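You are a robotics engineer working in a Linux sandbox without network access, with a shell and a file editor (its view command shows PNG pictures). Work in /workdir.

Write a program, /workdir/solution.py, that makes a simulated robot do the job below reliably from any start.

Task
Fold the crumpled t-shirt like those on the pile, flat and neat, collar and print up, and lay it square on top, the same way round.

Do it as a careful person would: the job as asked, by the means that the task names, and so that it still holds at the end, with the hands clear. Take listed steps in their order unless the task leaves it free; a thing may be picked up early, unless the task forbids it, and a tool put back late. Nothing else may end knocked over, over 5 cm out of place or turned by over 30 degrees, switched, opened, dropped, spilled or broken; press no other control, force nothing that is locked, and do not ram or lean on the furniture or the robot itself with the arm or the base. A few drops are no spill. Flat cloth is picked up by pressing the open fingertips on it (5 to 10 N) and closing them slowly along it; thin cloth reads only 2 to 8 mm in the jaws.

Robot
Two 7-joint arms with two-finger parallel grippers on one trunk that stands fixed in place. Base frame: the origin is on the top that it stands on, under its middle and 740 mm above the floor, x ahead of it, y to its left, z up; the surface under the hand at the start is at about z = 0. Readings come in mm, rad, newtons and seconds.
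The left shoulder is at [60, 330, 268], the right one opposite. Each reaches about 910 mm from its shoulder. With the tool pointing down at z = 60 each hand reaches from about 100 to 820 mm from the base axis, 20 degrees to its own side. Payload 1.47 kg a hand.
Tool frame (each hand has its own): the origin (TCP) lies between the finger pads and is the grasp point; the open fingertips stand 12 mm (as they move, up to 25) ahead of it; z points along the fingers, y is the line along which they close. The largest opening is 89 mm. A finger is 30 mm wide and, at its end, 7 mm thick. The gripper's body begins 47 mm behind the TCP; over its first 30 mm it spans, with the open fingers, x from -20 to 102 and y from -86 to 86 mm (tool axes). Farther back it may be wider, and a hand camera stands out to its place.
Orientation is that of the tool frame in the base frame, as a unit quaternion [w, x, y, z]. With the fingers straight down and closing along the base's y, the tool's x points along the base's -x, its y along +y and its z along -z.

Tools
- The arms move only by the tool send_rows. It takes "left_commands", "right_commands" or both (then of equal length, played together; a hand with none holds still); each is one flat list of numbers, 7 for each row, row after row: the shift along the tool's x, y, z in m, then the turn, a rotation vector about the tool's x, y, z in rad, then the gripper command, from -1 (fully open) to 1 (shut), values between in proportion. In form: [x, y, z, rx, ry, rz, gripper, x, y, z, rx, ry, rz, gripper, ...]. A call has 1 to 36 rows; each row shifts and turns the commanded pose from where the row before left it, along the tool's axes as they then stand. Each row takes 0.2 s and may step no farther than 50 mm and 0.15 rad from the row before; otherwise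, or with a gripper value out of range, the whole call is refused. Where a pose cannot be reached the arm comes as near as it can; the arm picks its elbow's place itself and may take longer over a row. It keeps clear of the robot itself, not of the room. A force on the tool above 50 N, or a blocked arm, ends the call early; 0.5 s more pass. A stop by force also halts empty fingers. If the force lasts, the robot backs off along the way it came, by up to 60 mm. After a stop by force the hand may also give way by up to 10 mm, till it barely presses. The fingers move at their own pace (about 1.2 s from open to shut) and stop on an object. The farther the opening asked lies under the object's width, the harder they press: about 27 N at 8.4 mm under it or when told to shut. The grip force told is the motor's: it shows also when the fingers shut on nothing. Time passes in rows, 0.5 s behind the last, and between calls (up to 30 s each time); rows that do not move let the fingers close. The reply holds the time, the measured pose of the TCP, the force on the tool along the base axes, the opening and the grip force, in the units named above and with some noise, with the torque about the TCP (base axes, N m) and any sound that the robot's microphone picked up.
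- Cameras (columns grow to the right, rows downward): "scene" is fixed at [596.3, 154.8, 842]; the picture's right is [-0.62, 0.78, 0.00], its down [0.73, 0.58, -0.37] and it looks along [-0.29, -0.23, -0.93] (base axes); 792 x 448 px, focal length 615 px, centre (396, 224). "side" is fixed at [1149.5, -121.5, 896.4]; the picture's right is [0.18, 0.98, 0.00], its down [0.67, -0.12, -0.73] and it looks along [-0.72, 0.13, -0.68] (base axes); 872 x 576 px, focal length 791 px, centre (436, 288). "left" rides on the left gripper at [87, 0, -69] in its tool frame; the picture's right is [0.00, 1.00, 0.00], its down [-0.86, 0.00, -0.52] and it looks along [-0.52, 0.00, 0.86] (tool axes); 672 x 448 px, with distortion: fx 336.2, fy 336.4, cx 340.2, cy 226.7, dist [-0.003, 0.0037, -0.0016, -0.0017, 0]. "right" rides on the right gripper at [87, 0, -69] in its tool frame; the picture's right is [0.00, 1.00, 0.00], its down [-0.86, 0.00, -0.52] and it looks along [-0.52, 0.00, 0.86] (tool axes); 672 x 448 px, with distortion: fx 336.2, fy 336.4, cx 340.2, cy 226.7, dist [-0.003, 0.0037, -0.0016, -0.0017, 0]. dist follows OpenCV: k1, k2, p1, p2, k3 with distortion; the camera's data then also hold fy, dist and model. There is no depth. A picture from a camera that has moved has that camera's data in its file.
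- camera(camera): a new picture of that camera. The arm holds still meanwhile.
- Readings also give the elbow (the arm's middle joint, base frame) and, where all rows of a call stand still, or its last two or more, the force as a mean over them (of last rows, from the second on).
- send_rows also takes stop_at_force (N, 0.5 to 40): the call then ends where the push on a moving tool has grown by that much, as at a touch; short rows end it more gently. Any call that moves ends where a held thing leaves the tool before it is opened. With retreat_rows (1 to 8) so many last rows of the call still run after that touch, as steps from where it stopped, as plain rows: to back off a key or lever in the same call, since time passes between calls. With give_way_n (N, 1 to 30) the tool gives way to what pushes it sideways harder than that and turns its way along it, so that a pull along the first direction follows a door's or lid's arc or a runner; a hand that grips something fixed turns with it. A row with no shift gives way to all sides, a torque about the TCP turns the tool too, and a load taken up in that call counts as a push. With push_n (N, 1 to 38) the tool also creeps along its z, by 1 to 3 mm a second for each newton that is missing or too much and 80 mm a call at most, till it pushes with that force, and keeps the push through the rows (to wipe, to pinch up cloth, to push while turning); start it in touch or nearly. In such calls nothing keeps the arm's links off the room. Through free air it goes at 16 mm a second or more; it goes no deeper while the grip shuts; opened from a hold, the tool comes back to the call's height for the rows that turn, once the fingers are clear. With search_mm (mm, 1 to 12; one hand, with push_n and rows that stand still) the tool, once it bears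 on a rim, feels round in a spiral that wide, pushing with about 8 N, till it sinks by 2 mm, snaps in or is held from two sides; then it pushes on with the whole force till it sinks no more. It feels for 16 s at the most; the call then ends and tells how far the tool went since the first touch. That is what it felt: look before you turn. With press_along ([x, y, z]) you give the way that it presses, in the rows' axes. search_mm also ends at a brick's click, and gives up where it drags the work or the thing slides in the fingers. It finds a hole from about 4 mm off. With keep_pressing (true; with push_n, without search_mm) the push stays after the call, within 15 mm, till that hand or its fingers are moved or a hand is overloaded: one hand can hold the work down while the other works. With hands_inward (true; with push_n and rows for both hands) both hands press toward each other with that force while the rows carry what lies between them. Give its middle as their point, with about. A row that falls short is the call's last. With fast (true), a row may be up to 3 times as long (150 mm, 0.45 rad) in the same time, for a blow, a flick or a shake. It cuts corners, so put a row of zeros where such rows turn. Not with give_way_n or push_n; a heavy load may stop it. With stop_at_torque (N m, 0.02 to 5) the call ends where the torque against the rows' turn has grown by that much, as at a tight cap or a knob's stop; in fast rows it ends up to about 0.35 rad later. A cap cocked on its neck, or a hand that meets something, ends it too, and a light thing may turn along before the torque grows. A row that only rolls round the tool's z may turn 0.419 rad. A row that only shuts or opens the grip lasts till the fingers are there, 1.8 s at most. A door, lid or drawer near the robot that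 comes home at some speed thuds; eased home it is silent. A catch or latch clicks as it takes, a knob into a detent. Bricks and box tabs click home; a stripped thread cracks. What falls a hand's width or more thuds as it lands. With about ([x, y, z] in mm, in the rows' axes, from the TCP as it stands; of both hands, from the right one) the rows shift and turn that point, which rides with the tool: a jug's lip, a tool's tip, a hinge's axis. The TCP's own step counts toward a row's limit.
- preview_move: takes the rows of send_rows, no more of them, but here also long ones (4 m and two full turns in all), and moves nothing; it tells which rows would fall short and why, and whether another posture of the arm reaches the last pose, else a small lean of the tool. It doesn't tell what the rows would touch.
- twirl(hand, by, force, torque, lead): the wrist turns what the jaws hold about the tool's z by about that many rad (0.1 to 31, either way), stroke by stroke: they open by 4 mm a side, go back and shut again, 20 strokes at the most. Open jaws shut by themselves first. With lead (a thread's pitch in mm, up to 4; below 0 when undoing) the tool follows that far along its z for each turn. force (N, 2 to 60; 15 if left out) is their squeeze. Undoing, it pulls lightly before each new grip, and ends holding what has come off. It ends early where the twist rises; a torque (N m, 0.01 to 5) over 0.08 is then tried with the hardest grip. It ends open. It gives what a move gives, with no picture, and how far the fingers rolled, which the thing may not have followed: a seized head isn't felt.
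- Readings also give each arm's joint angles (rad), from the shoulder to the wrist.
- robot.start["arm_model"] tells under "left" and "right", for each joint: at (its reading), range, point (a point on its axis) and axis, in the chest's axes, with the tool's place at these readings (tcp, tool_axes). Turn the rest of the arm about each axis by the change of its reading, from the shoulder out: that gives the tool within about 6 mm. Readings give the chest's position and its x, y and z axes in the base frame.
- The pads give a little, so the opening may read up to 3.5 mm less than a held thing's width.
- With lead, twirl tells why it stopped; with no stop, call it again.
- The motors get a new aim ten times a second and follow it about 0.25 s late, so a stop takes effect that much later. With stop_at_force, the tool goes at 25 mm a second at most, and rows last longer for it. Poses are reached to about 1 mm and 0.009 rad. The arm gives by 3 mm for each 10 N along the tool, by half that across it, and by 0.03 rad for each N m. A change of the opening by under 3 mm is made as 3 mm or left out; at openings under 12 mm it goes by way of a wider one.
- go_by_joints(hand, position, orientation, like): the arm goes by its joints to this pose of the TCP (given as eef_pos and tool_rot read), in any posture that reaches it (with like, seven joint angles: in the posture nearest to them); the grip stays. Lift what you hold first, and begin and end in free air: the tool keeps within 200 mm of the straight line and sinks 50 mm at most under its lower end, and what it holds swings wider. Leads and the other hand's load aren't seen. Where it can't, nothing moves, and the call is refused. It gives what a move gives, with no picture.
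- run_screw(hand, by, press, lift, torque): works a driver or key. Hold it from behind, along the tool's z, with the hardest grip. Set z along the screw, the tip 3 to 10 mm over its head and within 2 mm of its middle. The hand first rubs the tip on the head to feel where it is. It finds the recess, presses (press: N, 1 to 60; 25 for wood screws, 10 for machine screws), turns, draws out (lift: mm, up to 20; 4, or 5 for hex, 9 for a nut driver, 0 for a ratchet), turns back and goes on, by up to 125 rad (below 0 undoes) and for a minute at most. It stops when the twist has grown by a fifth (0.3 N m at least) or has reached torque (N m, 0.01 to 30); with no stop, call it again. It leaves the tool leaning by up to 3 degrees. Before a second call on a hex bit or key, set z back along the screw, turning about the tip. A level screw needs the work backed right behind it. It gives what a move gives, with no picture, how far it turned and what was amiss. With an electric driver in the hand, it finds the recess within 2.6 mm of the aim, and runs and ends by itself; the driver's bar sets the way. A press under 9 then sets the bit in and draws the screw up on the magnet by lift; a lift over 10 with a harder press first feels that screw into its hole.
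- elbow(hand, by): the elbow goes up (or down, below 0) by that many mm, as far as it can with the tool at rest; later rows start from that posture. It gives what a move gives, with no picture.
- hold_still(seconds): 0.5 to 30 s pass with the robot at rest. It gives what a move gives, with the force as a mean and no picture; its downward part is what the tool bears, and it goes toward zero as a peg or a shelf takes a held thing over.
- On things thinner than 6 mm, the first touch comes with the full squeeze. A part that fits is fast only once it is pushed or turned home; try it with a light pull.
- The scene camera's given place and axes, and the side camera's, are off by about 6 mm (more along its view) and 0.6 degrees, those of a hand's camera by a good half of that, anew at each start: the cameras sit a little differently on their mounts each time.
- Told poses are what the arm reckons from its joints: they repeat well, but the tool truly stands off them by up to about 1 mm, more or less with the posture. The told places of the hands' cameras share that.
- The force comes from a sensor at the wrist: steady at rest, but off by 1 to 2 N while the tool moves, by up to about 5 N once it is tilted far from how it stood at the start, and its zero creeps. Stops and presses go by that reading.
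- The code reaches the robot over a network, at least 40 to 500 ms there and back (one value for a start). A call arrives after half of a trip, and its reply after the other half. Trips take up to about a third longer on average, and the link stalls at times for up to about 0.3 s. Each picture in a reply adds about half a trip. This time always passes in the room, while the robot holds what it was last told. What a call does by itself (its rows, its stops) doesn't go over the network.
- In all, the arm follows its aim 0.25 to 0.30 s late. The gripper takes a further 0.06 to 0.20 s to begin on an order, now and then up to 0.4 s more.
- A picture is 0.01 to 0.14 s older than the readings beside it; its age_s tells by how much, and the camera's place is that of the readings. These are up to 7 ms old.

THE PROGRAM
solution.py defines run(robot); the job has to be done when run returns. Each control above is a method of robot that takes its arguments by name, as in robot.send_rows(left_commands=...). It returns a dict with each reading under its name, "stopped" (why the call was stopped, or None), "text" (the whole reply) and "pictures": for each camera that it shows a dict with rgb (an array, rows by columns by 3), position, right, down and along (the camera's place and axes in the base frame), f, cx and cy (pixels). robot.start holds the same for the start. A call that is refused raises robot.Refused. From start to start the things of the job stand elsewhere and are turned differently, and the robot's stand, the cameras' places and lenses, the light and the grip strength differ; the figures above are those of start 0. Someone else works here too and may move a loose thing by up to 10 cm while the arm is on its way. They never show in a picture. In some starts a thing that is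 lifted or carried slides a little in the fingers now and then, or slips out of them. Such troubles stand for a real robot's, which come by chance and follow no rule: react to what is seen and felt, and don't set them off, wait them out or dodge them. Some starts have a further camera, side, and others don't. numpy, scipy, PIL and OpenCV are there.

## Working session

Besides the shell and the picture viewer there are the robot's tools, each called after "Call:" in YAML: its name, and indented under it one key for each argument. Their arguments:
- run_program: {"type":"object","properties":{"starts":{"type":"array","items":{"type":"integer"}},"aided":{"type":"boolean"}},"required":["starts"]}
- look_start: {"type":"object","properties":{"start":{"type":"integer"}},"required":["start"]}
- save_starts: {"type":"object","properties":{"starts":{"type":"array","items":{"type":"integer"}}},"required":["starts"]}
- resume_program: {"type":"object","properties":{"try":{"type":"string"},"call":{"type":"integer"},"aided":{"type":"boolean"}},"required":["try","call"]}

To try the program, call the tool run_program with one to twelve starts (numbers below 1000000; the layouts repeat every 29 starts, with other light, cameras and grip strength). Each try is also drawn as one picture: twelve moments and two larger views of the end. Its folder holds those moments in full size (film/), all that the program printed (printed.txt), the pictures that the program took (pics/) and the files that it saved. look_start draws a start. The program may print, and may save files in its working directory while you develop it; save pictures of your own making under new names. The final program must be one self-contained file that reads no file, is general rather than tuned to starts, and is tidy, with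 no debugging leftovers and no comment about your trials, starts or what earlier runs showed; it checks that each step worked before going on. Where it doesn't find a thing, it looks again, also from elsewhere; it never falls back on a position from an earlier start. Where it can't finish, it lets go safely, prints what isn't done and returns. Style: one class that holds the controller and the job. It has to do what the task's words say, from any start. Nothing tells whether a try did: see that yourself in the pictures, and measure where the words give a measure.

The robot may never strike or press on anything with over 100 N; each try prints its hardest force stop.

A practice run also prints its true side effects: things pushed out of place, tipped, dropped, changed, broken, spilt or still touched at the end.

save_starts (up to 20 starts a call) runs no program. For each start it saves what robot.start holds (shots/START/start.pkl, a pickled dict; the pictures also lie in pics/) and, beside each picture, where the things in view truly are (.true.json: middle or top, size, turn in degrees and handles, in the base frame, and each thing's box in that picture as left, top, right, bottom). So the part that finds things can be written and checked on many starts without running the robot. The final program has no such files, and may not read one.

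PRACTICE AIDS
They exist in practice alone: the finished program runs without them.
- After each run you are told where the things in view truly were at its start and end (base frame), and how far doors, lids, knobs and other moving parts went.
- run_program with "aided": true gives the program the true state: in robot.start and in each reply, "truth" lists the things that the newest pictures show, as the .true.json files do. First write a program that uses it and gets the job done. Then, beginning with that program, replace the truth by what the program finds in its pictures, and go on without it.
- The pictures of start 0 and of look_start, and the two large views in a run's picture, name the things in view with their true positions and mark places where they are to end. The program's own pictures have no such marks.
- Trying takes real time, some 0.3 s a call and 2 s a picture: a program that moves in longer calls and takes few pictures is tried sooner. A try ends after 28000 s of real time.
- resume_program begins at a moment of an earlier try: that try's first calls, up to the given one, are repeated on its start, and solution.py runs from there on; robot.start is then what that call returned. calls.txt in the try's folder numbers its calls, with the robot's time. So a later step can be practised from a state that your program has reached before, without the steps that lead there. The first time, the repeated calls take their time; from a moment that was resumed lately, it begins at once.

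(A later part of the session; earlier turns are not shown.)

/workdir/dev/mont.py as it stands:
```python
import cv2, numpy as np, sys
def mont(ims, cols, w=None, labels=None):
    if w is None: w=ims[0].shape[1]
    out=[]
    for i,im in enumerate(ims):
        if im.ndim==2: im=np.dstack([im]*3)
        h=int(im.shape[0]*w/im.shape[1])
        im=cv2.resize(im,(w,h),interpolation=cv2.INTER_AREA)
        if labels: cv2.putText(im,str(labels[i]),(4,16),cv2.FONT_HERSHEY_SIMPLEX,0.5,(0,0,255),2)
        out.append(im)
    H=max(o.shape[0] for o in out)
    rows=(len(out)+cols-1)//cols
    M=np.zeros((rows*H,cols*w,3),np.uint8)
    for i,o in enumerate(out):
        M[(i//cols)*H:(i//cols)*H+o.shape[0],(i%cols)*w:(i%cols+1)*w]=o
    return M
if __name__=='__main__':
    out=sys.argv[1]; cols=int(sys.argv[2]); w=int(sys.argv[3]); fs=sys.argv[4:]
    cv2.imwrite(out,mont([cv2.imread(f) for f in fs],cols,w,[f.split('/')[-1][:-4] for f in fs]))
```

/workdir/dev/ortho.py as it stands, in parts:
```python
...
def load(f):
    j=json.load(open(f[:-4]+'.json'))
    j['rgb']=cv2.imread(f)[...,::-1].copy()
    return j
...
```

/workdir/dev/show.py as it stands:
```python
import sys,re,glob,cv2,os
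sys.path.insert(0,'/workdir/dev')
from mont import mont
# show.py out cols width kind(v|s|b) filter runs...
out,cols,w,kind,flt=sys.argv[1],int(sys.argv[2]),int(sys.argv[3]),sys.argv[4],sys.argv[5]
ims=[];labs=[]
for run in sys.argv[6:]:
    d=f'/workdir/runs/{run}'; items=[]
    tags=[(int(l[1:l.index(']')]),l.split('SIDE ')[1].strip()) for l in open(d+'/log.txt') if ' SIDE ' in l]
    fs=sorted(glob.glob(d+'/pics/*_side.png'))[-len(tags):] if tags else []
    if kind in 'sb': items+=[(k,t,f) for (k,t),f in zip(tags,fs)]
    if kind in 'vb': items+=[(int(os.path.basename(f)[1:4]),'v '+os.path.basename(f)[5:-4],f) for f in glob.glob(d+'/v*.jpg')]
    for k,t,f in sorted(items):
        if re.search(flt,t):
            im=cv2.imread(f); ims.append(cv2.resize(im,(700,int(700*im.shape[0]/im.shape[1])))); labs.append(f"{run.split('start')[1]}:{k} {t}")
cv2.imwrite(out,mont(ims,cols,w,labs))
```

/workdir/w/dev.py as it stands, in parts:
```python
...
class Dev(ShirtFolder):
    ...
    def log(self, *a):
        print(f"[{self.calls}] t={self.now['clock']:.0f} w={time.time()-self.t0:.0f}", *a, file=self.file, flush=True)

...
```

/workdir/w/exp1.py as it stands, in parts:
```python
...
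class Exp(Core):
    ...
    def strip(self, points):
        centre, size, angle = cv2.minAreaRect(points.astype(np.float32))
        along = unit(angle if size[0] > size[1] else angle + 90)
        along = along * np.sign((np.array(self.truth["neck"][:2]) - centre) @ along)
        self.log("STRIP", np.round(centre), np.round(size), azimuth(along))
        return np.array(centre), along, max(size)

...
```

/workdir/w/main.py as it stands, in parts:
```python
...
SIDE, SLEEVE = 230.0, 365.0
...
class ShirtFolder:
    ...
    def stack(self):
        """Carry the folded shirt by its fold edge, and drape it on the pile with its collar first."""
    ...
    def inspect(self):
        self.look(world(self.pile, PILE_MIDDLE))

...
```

Call:
run_program:
  starts: [0,3,4,5,6,8,10,12,14,17,21,23]
  aided: true

```text
start 0: the program ran to its end; ended at 264 s after 98 calls; force stops 0; side effects: none; picture: runs/018_start0/film.png
truly, at the start (base frame, mm): blue work t-shirt middle [550.0, 38.0, 37.0], its own corners (two of the hem, then the upper outer ends) [[642.0, 92.0, 2.0], [561.0, 6.0, 2.0], [657.0, -63.0, 1.0], [590.0, 100.0, 1.0]], the middle of its top edge [458.0, -79.0, 2.0], 14% lying open; folded blue t-shirt middle [494.0, 420.0, 29.0], turned 92.0 degrees
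truly, at the end (base frame, mm): blue work t-shirt middle [506.0, 437.0, 54.0], its own corners (two of the hem, then the upper outer ends) [[373.0, 394.0, 45.0], [336.0, 485.0, 41.0], [390.0, 556.0, 40.0], [452.0, 424.0, 40.0]], the middle of its top edge [363.0, 416.0, 81.0], 27% lying open; folded blue t-shirt middle [494.0, 420.0, 29.0], turned 92.0 degrees
variant {}
clock 262.2 stage inspect [-125.7, 218.0, 129.9, 138.8]

start 3: the program ran to its end; ended at 253 s after 96 calls; force stops 0; side effects: none; picture: runs/018_start3/film.png
truly, at the start (base frame, mm): blue work t-shirt middle [491.0, 13.0, 37.0], its own corners (two of the hem, then the upper outer ends) [[580.0, -46.0, 2.0], [467.0, -10.0, 2.0], [449.0, -127.0, 1.0], [565.0, 5.0, 1.0]], the middle of its top edge [346.0, 45.0, 2.0], 14% lying open; folded blue t-shirt middle [697.0, 347.0, 29.0], turned 30.0 degrees; folded blue t-shirt middle [699.0, 350.0, 9.0], turned 28.0 degrees
truly, at the end (base frame, mm): blue work t-shirt middle [721.0, 337.0, 47.0], its own corners (two of the hem, then the upper outer ends) [[613.0, 410.0, 50.0], [751.0, 502.0, 41.0], [781.0, 457.0, 41.0], [597.0, 372.0, 40.0]], the middle of its top edge [636.0, 478.0, 47.0], 32% lying open
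variant {'stack_drag': 15}
clock 252.0 stage inspect [-136.8, 211.0, 130.5, 139.9]

start 4: the program ran to its end; ended at 237 s after 95 calls; force stops 0; side effects: none; picture: runs/018_start4/film.png
truly, at the start (base frame, mm): blue work t-shirt middle [417.0, -45.0, 37.0], its own corners (two of the hem, then the upper outer ends) [[511.0, -95.0, 2.0], [395.0, -70.0, 2.0], [387.0, -188.0, 1.0], [491.0, -46.0, 1.0]], the middle of its top edge [270.0, -27.0, 2.0], 14% lying open; folded blue t-shirt middle [603.0, 355.0, 29.0], turned 52.0 degrees; folded blue t-shirt middle [600.0, 359.0, 9.0], turned 49.0 degrees
truly, at the end (base frame, mm): blue work t-shirt middle [623.0, 345.0, 50.0], its own corners (two of the hem, then the upper outer ends) [[416.0, 320.0, 37.0], [583.0, 465.0, 41.0], [644.0, 531.0, 8.0], [496.0, 339.0, 49.0]], the middle of its top edge [487.0, 412.0, 41.0], 32% lying open
variant {'stack_b': 84}
clock 236.7 stage inspect [-135.1, 221.0, 130.7, 142.6]

start 5: the program ran to its end; ended at 240 s after 96 calls; force stops 0; side effects: none; picture: runs/018_start5/film.png
truly, at the start (base frame, mm): blue work t-shirt middle [479.0, -3.0, 37.0], its own corners (two of the hem, then the upper outer ends) [[580.0, -39.0, 2.0], [462.0, -31.0, 2.0], [471.0, -149.0, 1.0], [553.0, 7.0, 1.0]], the middle of its top edge [331.0, -6.0, 2.0], 15% lying open; folded blue t-shirt middle [603.0, 247.0, 29.0], turned 42.0 degrees
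truly, at the end (base frame, mm): blue work t-shirt middle [614.0, 240.0, 50.0], its own corners (two of the hem, then the upper outer ends) [[498.0, 305.0, 41.0], [573.0, 397.0, 41.0], [606.0, 385.0, 41.0], [482.0, 218.0, 40.0]], the middle of its top edge [502.0, 347.0, 49.0], 30% lying open
variant {'stack_drag': 55}
clock 238.9 stage inspect [-135.2, 215.0, 139.4, 123.5]

start 6: the program ran to its end; ended at 234 s after 103 calls; force stops 0; side effects: wj tee is still touched; picture: runs/018_start6/film.png
truly, at the start (base frame, mm): blue work t-shirt middle [401.0, 161.0, 37.0], its own corners (two of the hem, then the upper outer ends) [[498.0, 116.0, 2.0], [381.0, 134.0, 2.0], [380.0, 16.0, 1.0], [475.0, 164.0, 1.0]], the middle of its top edge [253.0, 169.0, 2.0], 14% lying open; folded blue t-shirt middle [622.0, 315.0, 29.0], turned 41.0 degrees; folded blue t-shirt middle [628.0, 328.0, 9.0], turned 39.0 degrees
truly, at the end (base frame, mm): blue work t-shirt middle [174.0, 56.0, 41.0], its own corners (two of the hem, then the upper outer ends) [[301.0, 108.0, 164.0], [294.0, 54.0, 13.0], [150.0, -131.0, 14.0], [233.0, 219.0, 15.0]], the middle of its top edge [100.0, 60.0, 2.0], 24% lying open
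variant {'stack_b': 84, 'stack_drag': 15}
Starting over: the hem doesn't lie flat
Starting over: the sleeves don't come to hand
clock 233.8 stage recover None

start 8: the program ran to its end; ended at 222 s after 85 calls; force stops 0; side effects: none; picture: runs/018_start8/film.png
truly, at the start (base frame, mm): blue work t-shirt middle [414.0, -42.0, 37.0], its own corners (two of the hem, then the upper outer ends) [[488.0, -119.0, 2.0], [385.0, -60.0, 2.0], [342.0, -170.0, 1.0], [485.0, -66.0, 1.0]], the middle of its top edge [279.0, 20.0, 2.0], 14% lying open; folded blue t-shirt middle [634.0, 277.0, 29.0], turned 33.0 degrees; folded blue t-shirt middle [637.0, 283.0, 9.0], turned 31.0 degrees
truly, at the end (base frame, mm): blue work t-shirt middle [639.0, 274.0, 48.0], its own corners (two of the hem, then the upper outer ends) [[424.0, 321.0, 14.0], [633.0, 403.0, 41.0], [711.0, 418.0, 38.0], [477.0, 271.0, 41.0]], the middle of its top edge [527.0, 398.0, 47.0], 33% lying open
variant {}
clock 220.8 stage inspect [-146.0, 211.0, 130.6, 137.1]

start 10: the program ran to its end; ended at 236 s after 97 calls; force stops 0; side effects: none; picture: runs/018_start10/film.png
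truly, at the start (base frame, mm): blue work t-shirt middle [337.0, 7.0, 37.0], its own corners (two of the hem, then the upper outer ends) [[444.0, 9.0, 2.0], [331.0, -27.0, 2.0], [382.0, -133.0, 1.0], [403.0, 42.0, 1.0]], the middle of its top edge [201.0, -51.0, 2.0], 15% lying open; folded blue t-shirt middle [575.0, 309.0, 29.0], turned 64.0 degrees; folded blue t-shirt middle [578.0, 318.0, 9.0], turned 61.0 degrees
truly, at the end (base frame, mm): blue work t-shirt middle [596.0, 286.0, 49.0], its own corners (two of the hem, then the upper outer ends) [[451.0, 290.0, 42.0], [485.0, 375.0, 41.0], [518.0, 374.0, 40.0], [509.0, 236.0, 40.0]], the middle of its top edge [442.0, 371.0, 42.0], 31% lying open
variant {}
clock 235.5 stage inspect [-144.6, 217.0, 146.1, 134.1]

start 12: the program ran to its end; ended at 256 s after 97 calls; force stops 0; side effects: none; picture: runs/018_start12/film.png
truly, at the start (base frame, mm): blue work t-shirt middle [372.0, 159.0, 37.0], its own corners (two of the hem, then the upper outer ends) [[445.0, 80.0, 2.0], [343.0, 141.0, 2.0], [297.0, 32.0, 1.0], [442.0, 133.0, 1.0]], the middle of its top edge [238.0, 223.0, 2.0], 14% lying open; folded blue t-shirt middle [559.0, 485.0, 29.0], turned 61.0 degrees; folded blue t-shirt middle [560.0, 492.0, 9.0], turned 58.0 degrees
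truly, at the end (base frame, mm): blue work t-shirt middle [585.0, 480.0, 53.0], its own corners (two of the hem, then the upper outer ends) [[451.0, 476.0, 41.0], [509.0, 559.0, 47.0], [516.0, 567.0, 40.0], [445.0, 421.0, 41.0]], the middle of its top edge [441.0, 552.0, 41.0], 29% lying open; folded blue t-shirt middle [559.0, 485.0, 29.0], turned 61.0 degrees
variant {}
clock 254.2 stage inspect [-153.3, 205.0, 149.0, 131.3]

start 14: the program ran to its end; ended at 237 s after 94 calls; force stops 0; side effects: none; picture: runs/018_start14/film.png
truly, at the start (base frame, mm): blue work t-shirt middle [474.0, -108.0, 37.0], its own corners (two of the hem, then the upper outer ends) [[559.0, -172.0, 2.0], [448.0, -130.0, 2.0], [423.0, -245.0, 1.0], [547.0, -121.0, 1.0]], the middle of its top edge [331.0, -68.0, 2.0], 14% lying open; folded blue t-shirt middle [665.0, 308.0, 29.0], turned 44.0 degrees; folded blue t-shirt middle [668.0, 319.0, 9.0], turned 42.0 degrees
truly, at the end (base frame, mm): blue work t-shirt middle [685.0, 302.0, 50.0], its own corners (two of the hem, then the upper outer ends) [[570.0, 340.0, 43.0], [686.0, 498.0, 34.0], [748.0, 470.0, 1.0], [572.0, 316.0, 42.0]], the middle of its top edge [555.0, 392.0, 41.0], 32% lying open
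variant {'stack_b': 84}
clock 235.8 stage inspect [-146.1, 213.0, 127.3, 136.4]

start 17: the program ran to its end; ended at 238 s after 98 calls; force stops 0; side effects: none; picture: runs/018_start17/film.png
truly, at the start (base frame, mm): blue work t-shirt middle [554.0, 35.0, 37.0], its own corners (two of the hem, then the upper outer ends) [[628.0, 112.0, 2.0], [573.0, 6.0, 2.0], [684.0, -33.0, 1.0], [575.0, 106.0, 1.0]], the middle of its top edge [497.0, -103.0, 2.0], 14% lying open; folded blue t-shirt middle [497.0, 332.0, 29.0], turned 97.0 degrees; folded blue t-shirt middle [492.0, 332.0, 9.0], turned 94.0 degrees
truly, at the end (base frame, mm): blue work t-shirt middle [514.0, 342.0, 51.0], its own corners (two of the hem, then the upper outer ends) [[373.0, 251.0, 41.0], [344.0, 408.0, 44.0], [435.0, 467.0, 36.0], [462.0, 284.0, 42.0]], the middle of its top edge [373.0, 288.0, 56.0], 31% lying open
variant {'stack_drag': 15}
clock 236.7 stage inspect [-127.9, 215.0, 133.5, 134.6]

start 21: the program ran to its end; ended at 267 s after 98 calls; force stops 0; side effects: none; picture: runs/018_start21/film.png
truly, at the start (base frame, mm): blue work t-shirt middle [458.0, -142.0, 37.0], its own corners (two of the hem, then the upper outer ends) [[560.0, -173.0, 2.0], [441.0, -171.0, 2.0], [457.0, -288.0, 1.0], [531.0, -128.0, 1.0]], the middle of its top edge [310.0, -153.0, 2.0], 14% lying open; folded blue t-shirt middle [610.0, 194.0, 29.0], turned 57.0 degrees; folded blue t-shirt middle [608.0, 197.0, 9.0], turned 54.0 degrees
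truly, at the end (base frame, mm): blue work t-shirt middle [632.0, 179.0, 49.0], its own corners (two of the hem, then the upper outer ends) [[494.0, 236.0, 41.0], [561.0, 325.0, 41.0], [607.0, 275.0, 40.0], [507.0, 174.0, 40.0]], the middle of its top edge [485.0, 279.0, 41.0], 31% lying open
variant {'stack_drag': 55}
clock 264.8 stage inspect [-135.9, 218.0, 135.7, 143.7]

start 23: the program ran to its end; ended at 246 s after 98 calls; force stops 0; side effects: none; picture: runs/018_start23/film.png
truly, at the start (base frame, mm): blue work t-shirt middle [535.0, -49.0, 37.0], its own corners (two of the hem, then the upper outer ends) [[628.0, 4.0, 2.0], [546.0, -82.0, 2.0], [642.0, -150.0, 1.0], [575.0, 13.0, 1.0]], the middle of its top edge [443.0, -166.0, 2.0], 14% lying open; folded blue t-shirt middle [482.0, 412.0, 29.0], turned 79.0 degrees; folded blue t-shirt middle [479.0, 420.0, 9.0], turned 77.0 degrees
truly, at the end (base frame, mm): blue work t-shirt middle [503.0, 417.0, 51.0], its own corners (two of the hem, then the upper outer ends) [[378.0, 401.0, 47.0], [380.0, 508.0, 41.0], [427.0, 464.0, 40.0], [386.0, 402.0, 40.0]], the middle of its top edge [336.0, 440.0, 41.0], 30% lying open; folded blue t-shirt middle [482.0, 412.0, 29.0], turned 79.0 degrees
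variant {'stack_b': 84}
clock 244.9 stage inspect [-135.3, 211.0, 132.0, 130.5]
```

```bash
cd /workdir; python3 dev/show.py /tmp/a.png 4 480 v 'inspect' 018_start{0,3,4,5,8,10,12,14,17,21,23}; python3 - <<'P'
import cv2,glob,numpy as np,sys
sys.path.insert(0,'/workdir/dev')
from mont import mont
ims=[];labs=[]
for s in (0,3,4,5,8,10,12,14,17,21,23):
    d=f'runs/018_start{s}'
    f=sorted(glob.glob(d+'/v*inspect.jpg'))[-1]; im=cv2.imread(f)
    g=(im[...,1].astype(int)-im[...,0]>80)&(im[...,1].astype(int)-im[...,2]>80); ys,xs=np.nonzero(g); cy,cx=int(ys.mean()),int(xs.mean())
    im=cv2.copyMakeBorder(im,200,200,200,200,0)[cy+60:cy+340,cx+60:cx+340]; ims.append(cv2.resize(im,(480,480),interpolation=cv2.INTER_CUBIC)); labs.append(str(s))
cv2.imwrite('/tmp/a.png',mont(ims,4,480,labs))
P
```

```text
<stdin>:8: RuntimeWarning: Mean of empty slice.
numpy/_core/_methods.py:144: RuntimeWarning: invalid value encountered in scalar divide
  ret = ret.dtype.type(ret / rcount)
Traceback (most recent call last):
  File "<stdin>", line 8, in <module>
ValueError: cannot convert float NaN to integer
```

View /tmp/a.png

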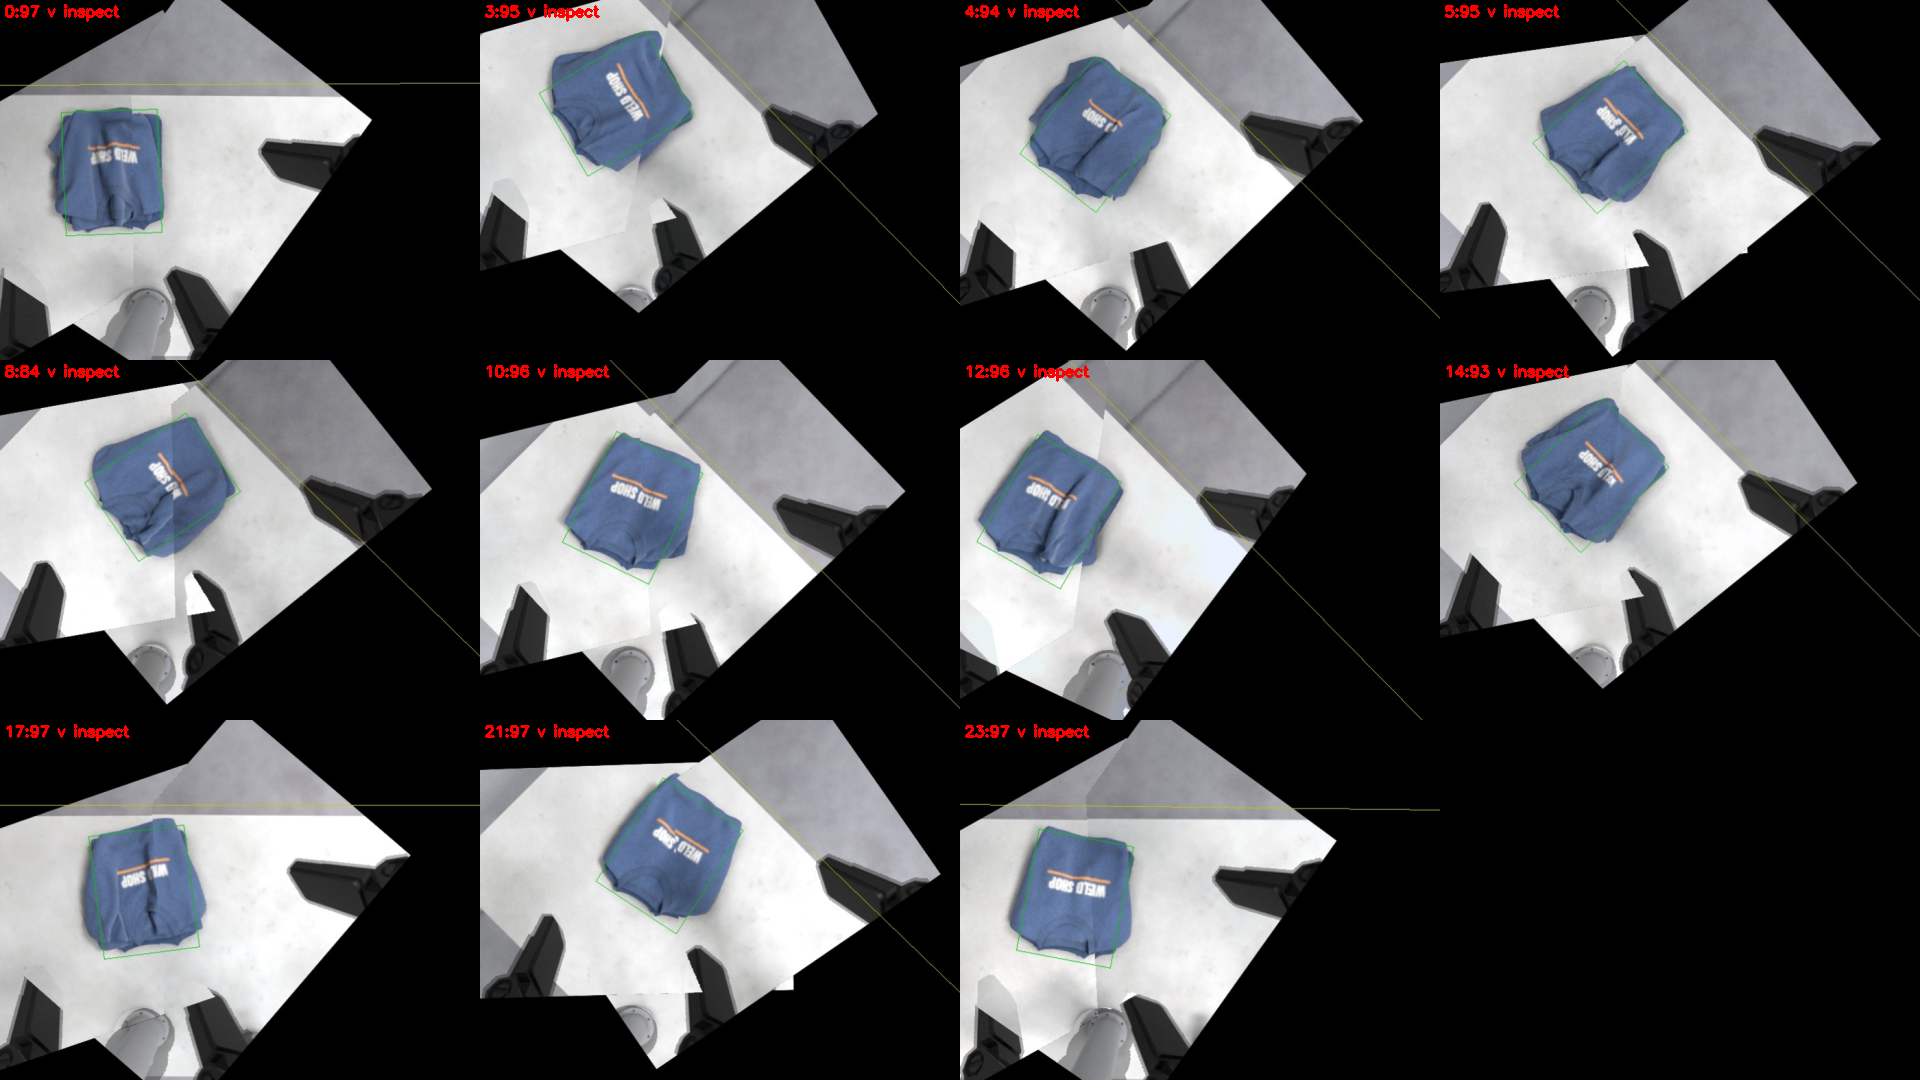

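```bash
cd /workdir; cat > dev/stk.py <<'P'
import cv2,glob,numpy as np,sys,json,os
sys.path.insert(0,'/workdir/dev')
from mont import mont
# stk.py run tags(comma) cols width starts : crops of side snaps around the shirt
run,want,cols,w=sys.argv[1],sys.argv[2].split(','),int(sys.argv[3]),int(sys.argv[4])
ims=[];labs=[]
for s in sys.argv[5:]:
    d=f'/workdir/runs/{run}_start{s}'
    tags=[(int(l[1:l.index(']')]),l.split('SIDE ')[1].strip()) for l in open(d+'/log.txt') if ' SIDE ' in l]
    fs=sorted(glob.glob(d+'/pics/*_side.png'))[-len(tags):] if tags else []
    for (k,t),f in zip(tags,fs):
        if t in want:
            im=cv2.imread(f); b,g,r=cv2.split(im.astype(float)); m=((b>1.35*r)&(b>50)&(b<190)).astype('uint8')
            m=cv2.morphologyEx(m,cv2.MORPH_OPEN,np.ones((21,21))); ys,xs=np.nonzero(m)
            if not len(ys): continue
            cy,cx=(ys.min()+ys.max())//2,(xs.min()+xs.max())//2; R=int(max(np.ptp(ys),np.ptp(xs))/2+35)
            c=cv2.copyMakeBorder(im,600,600,600,600,0)[cy+600-R:cy+600+R,cx+600-R:cx+600+R]
            c=np.clip((cv2.resize(c,(w,w),interpolation=cv2.INTER_CUBIC)/255.)**0.7*255,0,255).astype('uint8'); ims.append(c); labs.append(f'{s}:{k} {t}')
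cv2.imwrite('/tmp/a.png',mont(ims,cols,w,labs))
P
python3 dev/stk.py 018 "stack hang" 4 480 0 3 4 5 8 10 12 14 17 21 23; cp /tmp/a.png /tmp/b.png; python3 dev/stk.py 018 "inspect end" 4 480 0 3 4 5 8 10 12 14 17 21 23
```

```text
(no output)
```

View /tmp/b.png

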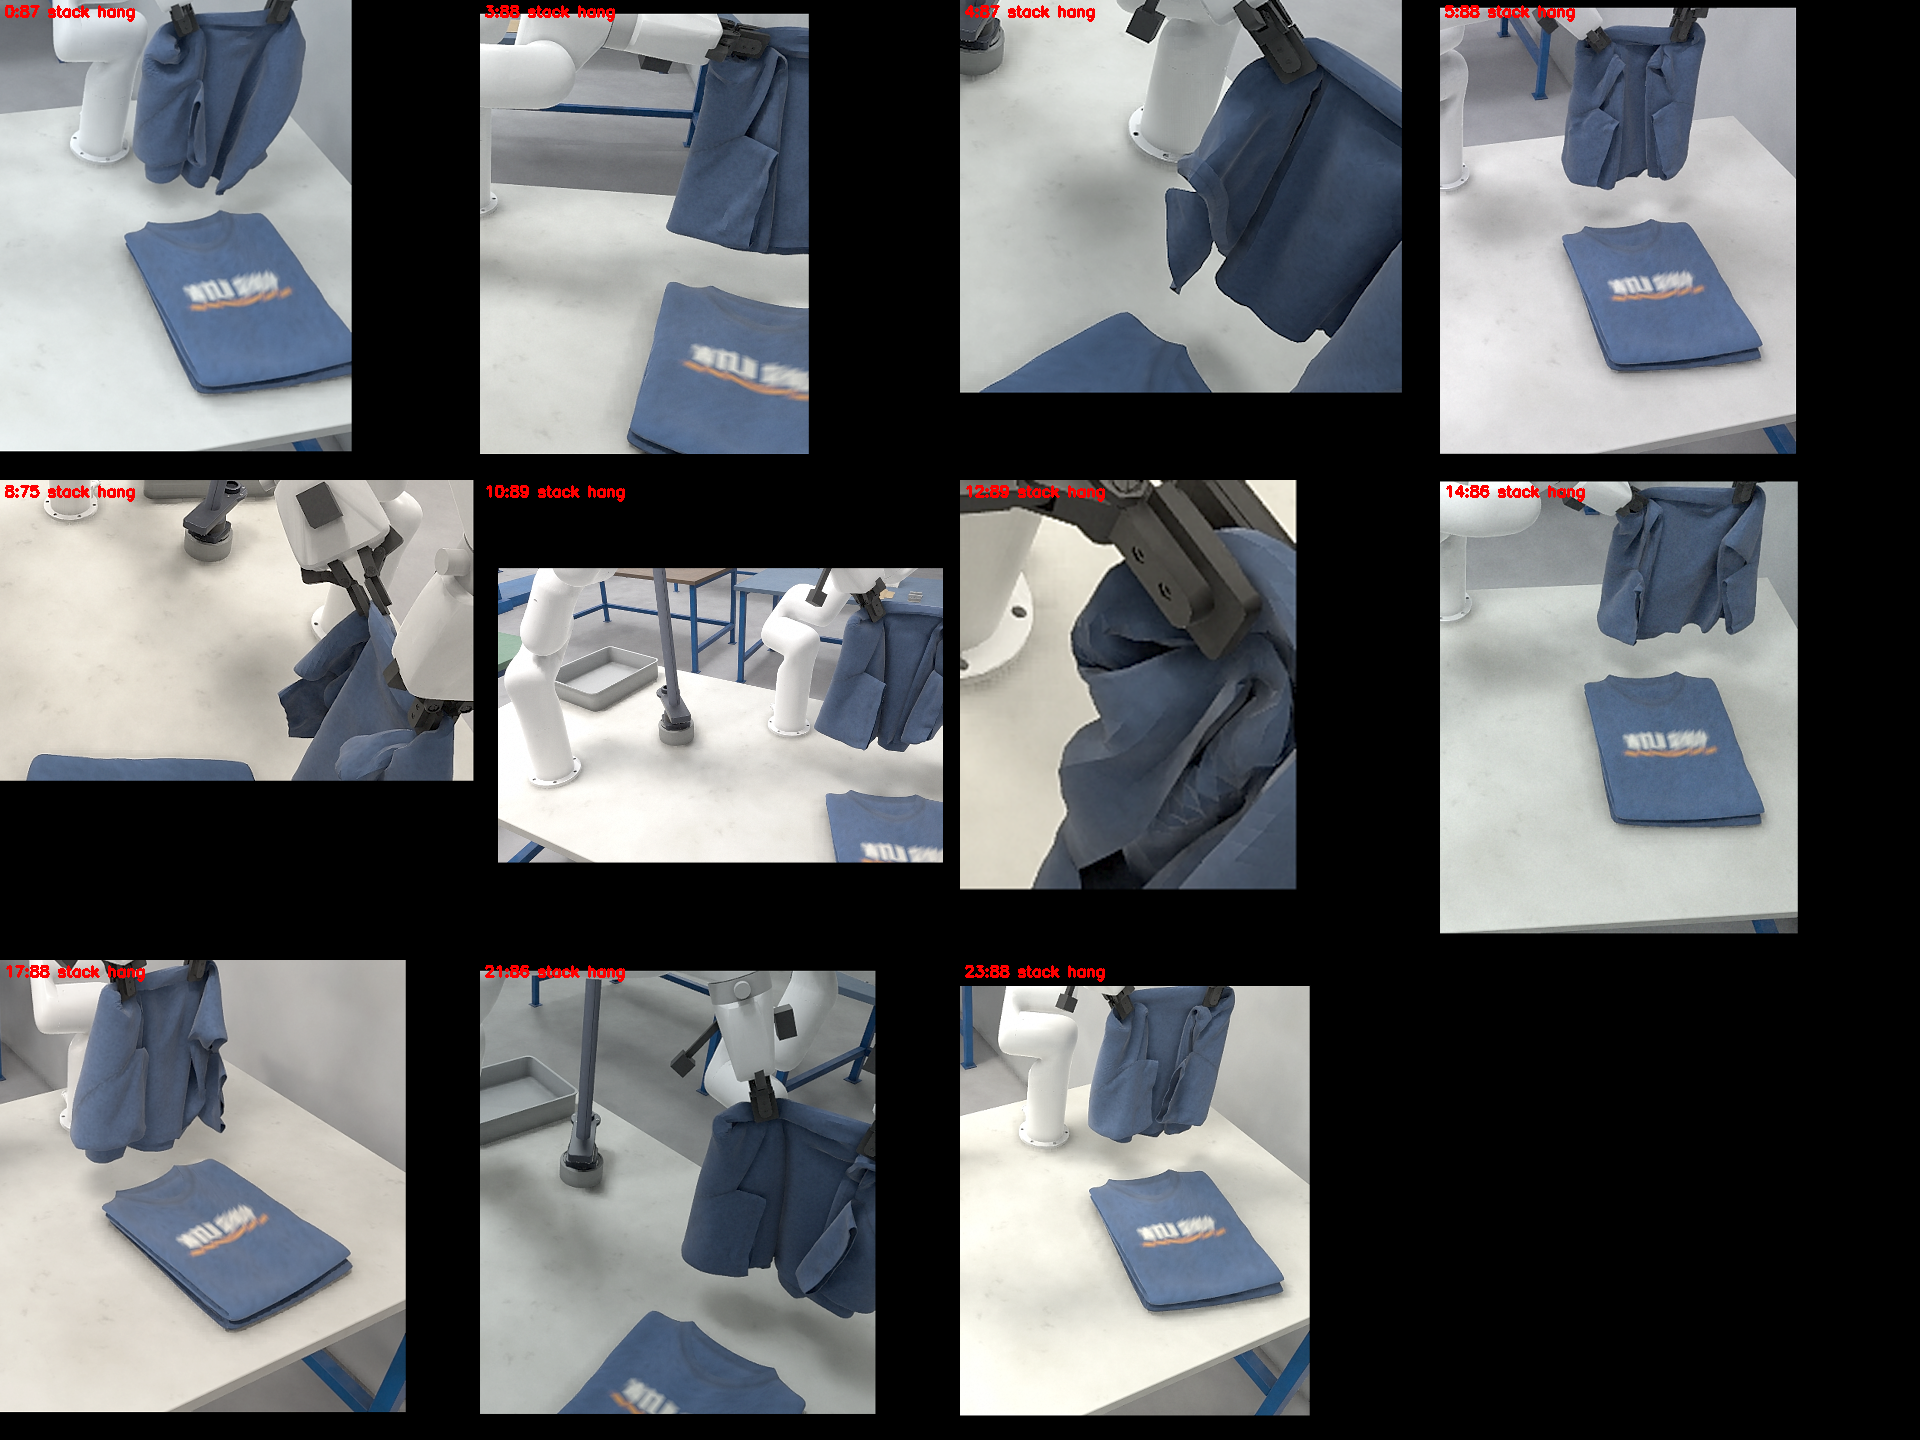

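View /tmp/a.png

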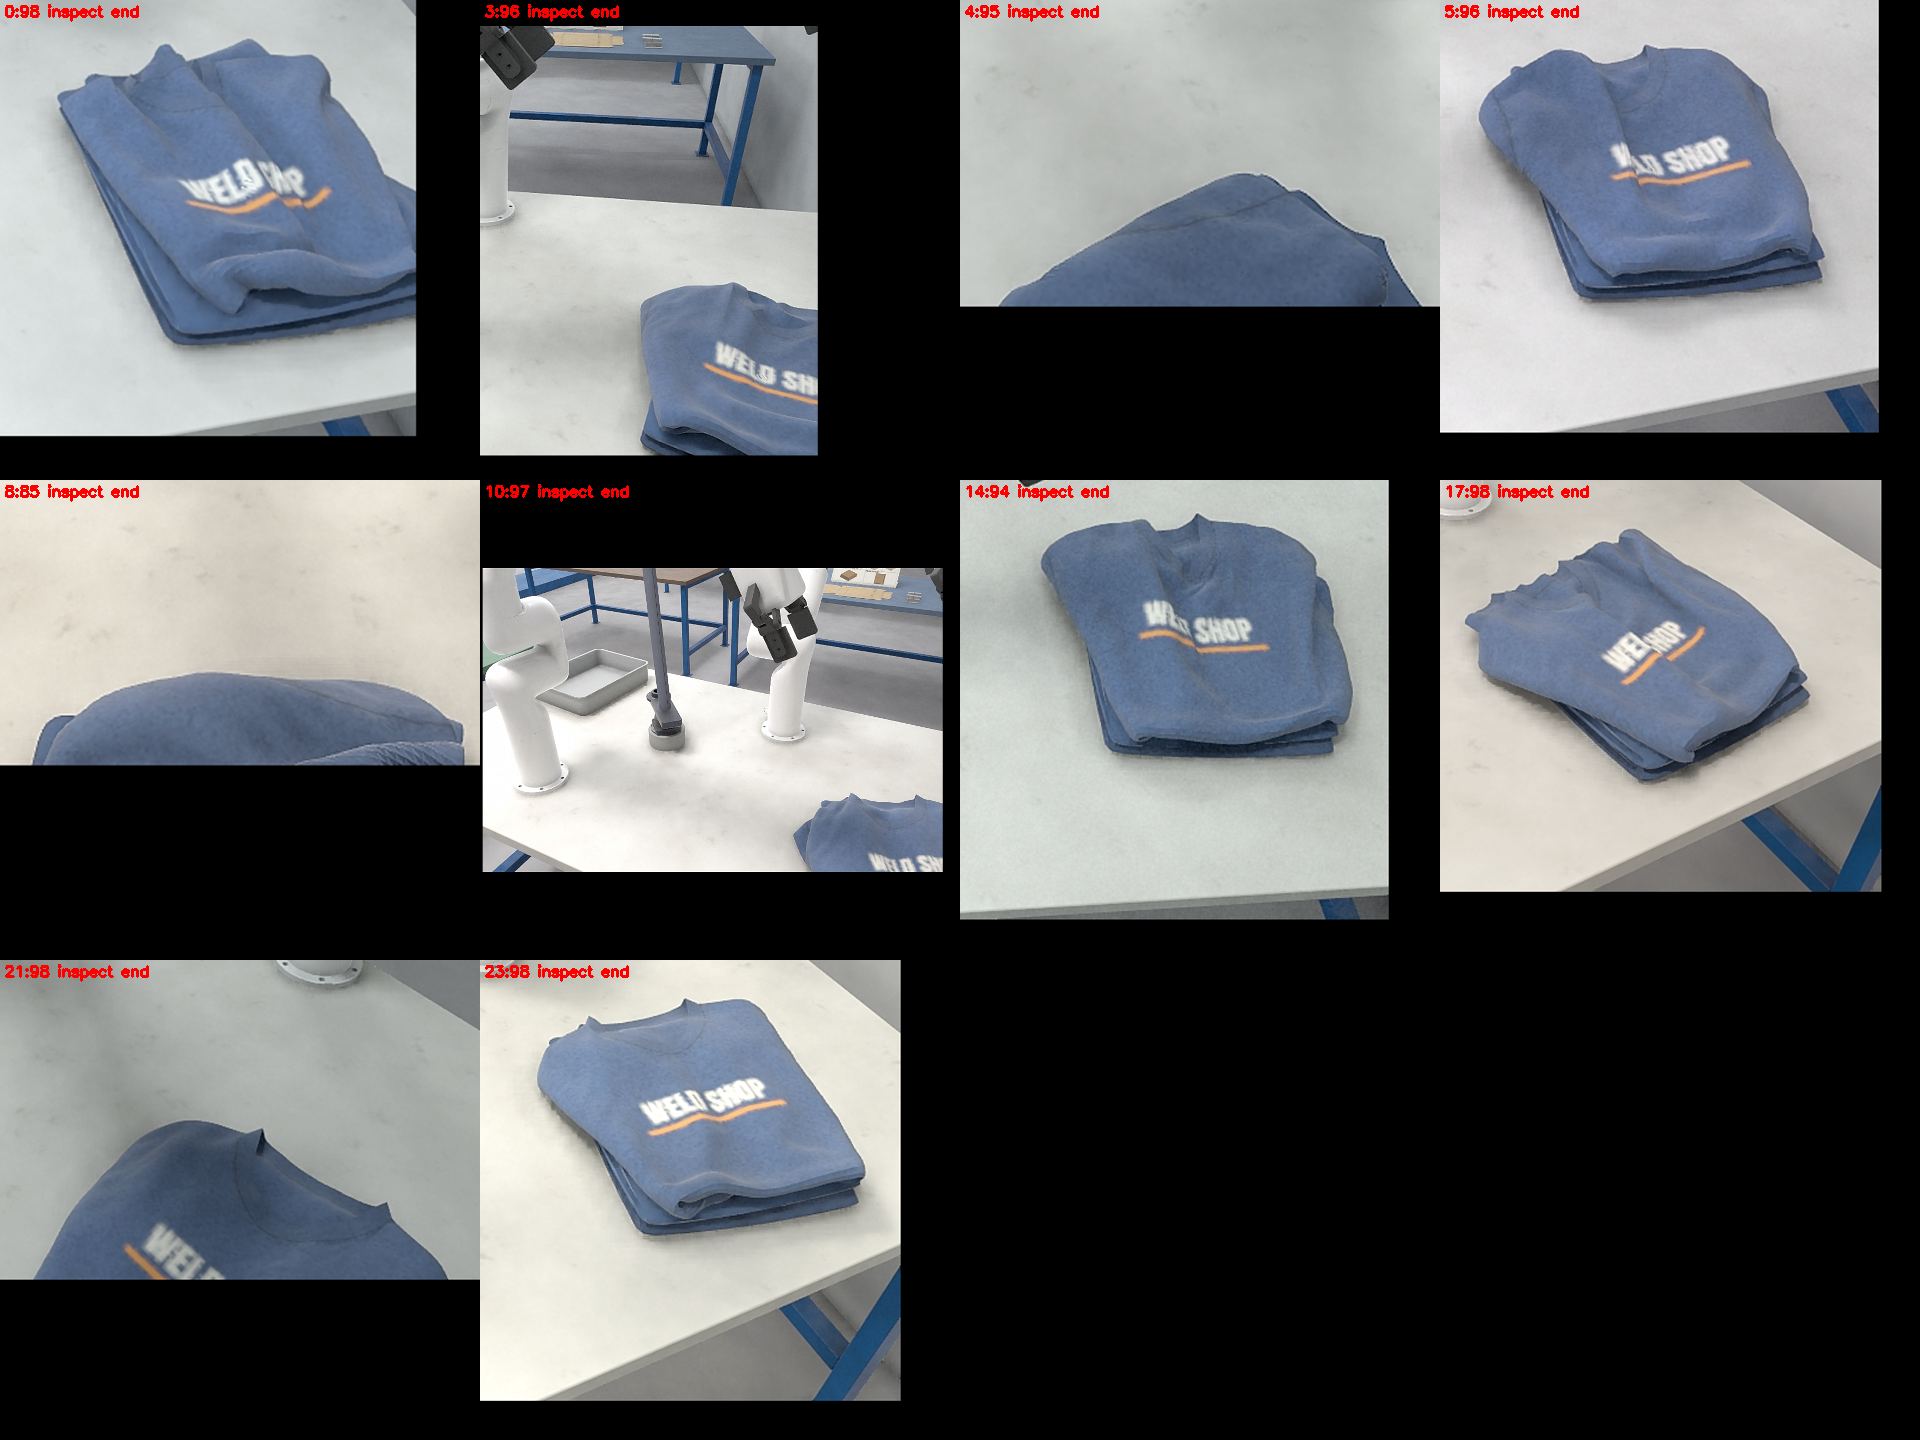

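```bash
cd /workdir; python3 - <<'P'
import json,numpy as np
L=json.load(open('dev/layouts.json'))
u=lambda a:np.exp(1j*np.radians(a))
for n,l in L.items():
    d=u(l['yaw']+90); o=complex(*l['pile'])-41*d
    R=60-330j; Lf=60+330j
    far=-1j if abs(o-1j*d*139-R)>abs(o+1j*d*139-R) else 1j
    p=lambda a,b:o+d*(a+far*b)
    print(n,l['ang'],l['yaw'],'R far: fold %4.0f sh %4.0f | R near: fold %4.0f sh %4.0f | L far: fold %4.0f sh %4.0f | L near: fold %4.0f sh %4.0f | centre %4.0f'%(abs(p(-125,139)-R),abs(p(165,139)-R),abs(p(-125,-110)-R),abs(p(165,-110)-R),abs(p(-125,139)-Lf),abs(p(165,139)-Lf),abs(p(-125,-110)-Lf),abs(p(165,-110)-Lf),abs(p(41,0)-R)))
P
python3 - <<'P'
import cv2,glob,sys,re,numpy as np
sys.path.insert(0,'/workdir/dev')
from mont import mont
ims=[];labs=[]
for s in (0,3,4,5,8,10,12,14,17,21,23):
    d=f'/workdir/runs/018_start{s}'
    f=sorted(glob.glob(d+'/v*stack.jpg'))[0]; im=cv2.imread(f)
    l=[l for l in open(d+'/log.txt') if 'SQUARED' in l][-1]; x,y,a=map(float,re.search(r"\((-?\d+), (-?\d+)\), '(-?[\d.]+)deg",l).groups())
    c=complex(x,y)+40*np.exp(1j*np.radians(a)); M=cv2.getRotationMatrix2D(((750-c.imag)/2,(1000-c.real)/2),-a,2.0); M[:,2]+=np.array([240,240])-[(750-c.imag)/2,(1000-c.real)/2]
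    im=cv2.warpAffine(im,M,(480,480),flags=cv2.INTER_CUBIC); cv2.rectangle(im,(100,60),(380,420),(0,0,255),1); ims.append(im); labs.append(str(s))
cv2.imwrite('/tmp/a.png',mont(ims,4,480,labs))
P
```

```text
0 0 92.0 R far: fold 1075 sh  936 | R near: fold  884 sh  709 | L far: fold  640 sh  379 | L near: fold  604 sh  315 | centre  867
1 45 35.0 R far: fold  931 sh 1032 | R near: fold  690 sh  821 | L far: fold  633 sh  534 | L near: fold  444 sh  287 | centre  852
2 45 56.0 R far: fold 1114 sh 1064 | R near: fold  880 sh  815 | L far: fold  873 sh  661 | L near: fold  753 sh  493 | centre  939
3 45 28.0 R far: fold 1031 sh 1107 | R near: fold  785 sh  882 | L far: fold  842 sh  730 | L near: fold  645 sh  490 | centre  933
4 45 49.0 R far: fold 1021 sh 1027 | R near: fold  774 sh  783 | L far: fold  757 sh  579 | L near: fold  615 sh  375 | centre  875
5 45 42.0 R far: fold  934 sh  948 | R near: fold  687 sh  706 | L far: fold  766 sh  573 | L near: fold  637 sh  384 | centre  792
6 45 39.0 R far: fold  995 sh 1033 | R near: fold  746 sh  796 | L far: fold  782 sh  625 | L near: fold  620 sh  405 | centre  869
7 45 46.0 R far: fold  995 sh 1021 | R near: fold  746 sh  781 | L far: fold  729 sh  564 | L near: fold  579 sh  350 | centre  861
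8 45 31.0 R far: fold  951 sh 1013 | R near: fold  703 sh  784 | L far: fold  790 sh  646 | L near: fold  619 sh  419 | centre  842
9 45 57 R far: fold 1146 sh 1090 | R near: fold  913 sh  842 | L far: fold  897 sh  686 | L near: fold  775 sh  516 | centre  969
10 45 61.0 R far: fold 1004 sh  957 | R near: fold  771 sh  708 | L far: fold  731 sh  506 | L near: fold  638 sh  359 | centre  830
11 45 50.0 R far: fold 1135 sh 1137 | R near: fold  889 sh  891 | L far: fold  838 sh  678 | L near: fold  675 sh  461 | centre  988
12 45 58.0 R far: fold 1112 sh 1109 | R near: fold  866 sh  863 | L far: fold  740 sh  582 | L near: fold  583 sh  362 | centre  962
13 0 76.0 R far: fold 1056 sh 1008 | R near: fold  821 sh  759 | L far: fold  600 sh  411 | L near: fold  488 sh  219 | centre  881
14 45 42.0 R far: fold 1029 sh 1044 | R near: fold  781 sh  801 | L far: fold  823 sh  652 | L near: fold  670 sh  443 | centre  889
15 45 40.0 R far: fold 1056 sh 1087 | R near: fold  807 sh  848 | L far: fold  827 sh  677 | L near: fold  657 sh  454 | centre  927
16 45 44 R far: fold 1105 sh 1107 | R near: fold  858 sh  861 | L far: fold  883 sh  714 | L near: fold  724 sh  504 | centre  958
17 0 94.0 R far: fold 1003 sh  846 | R near: fold  827 sh  629 | L far: fold  607 sh  326 | L near: fold  613 sh  337 | centre  790
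18 90 7.0 R far: fold  735 sh  747 | R near: fold  490 sh  508 | L far: fold 1004 sh  804 | L near: fold  865 sh  622 | centre  589
19 45 45.0 R far: fold  850 sh  894 | R near: fold  601 sh  662 | L far: fold  612 sh  427 | L near: fold  496 sh  231 | centre  727
20 45 48.0 R far: fold  826 sh  867 | R near: fold  578 sh  634 | L far: fold  576 sh  380 | L near: fold  476 sh  198 | centre  701
21 45 54.0 R far: fold  937 sh  888 | R near: fold  705 sh  639 | L far: fold  773 sh  532 | L near: fold  695 sh  411 | centre  760
22 45 52.0 R far: fold 1079 sh 1065 | R near: fold  835 sh  817 | L far: fold  810 sh  625 | L near: fold  670 sh  428 | centre  922
23 0 77.0 R far: fold 1046 sh  971 | R near: fold  822 sh  724 | L far: fold  640 sh  416 | L near: fold  559 sh  274 | centre  859
24 45 45.0 R far: fold  945 sh  935 | R near: fold  702 sh  688 | L far: fold  792 sh  582 | L near: fold  678 sh  413 | centre  789
25 0 81.0 R far: fold  983 sh  875 | R near: fold  778 sh  635 | L far: fold  627 sh  364 | L near: fold  597 sh  309 | centre  784
26 0 82.0 R far: fold  958 sh  875 | R near: fold  740 sh  629 | L far: fold  543 sh  299 | L near: fold  501 sh  213 | centre  767
27 45 64 R far: fold 1160 sh 1080 | R near: fold  936 sh  835 | L far: fold  881 sh  656 | L near: fold  776 sh  505 | centre  972
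28 45 40 R far: fold  999 sh 1028 | R near: fold  750 sh  788 | L far: fold  795 sh  630 | L near: fold  639 sh  416 | centre  867
```

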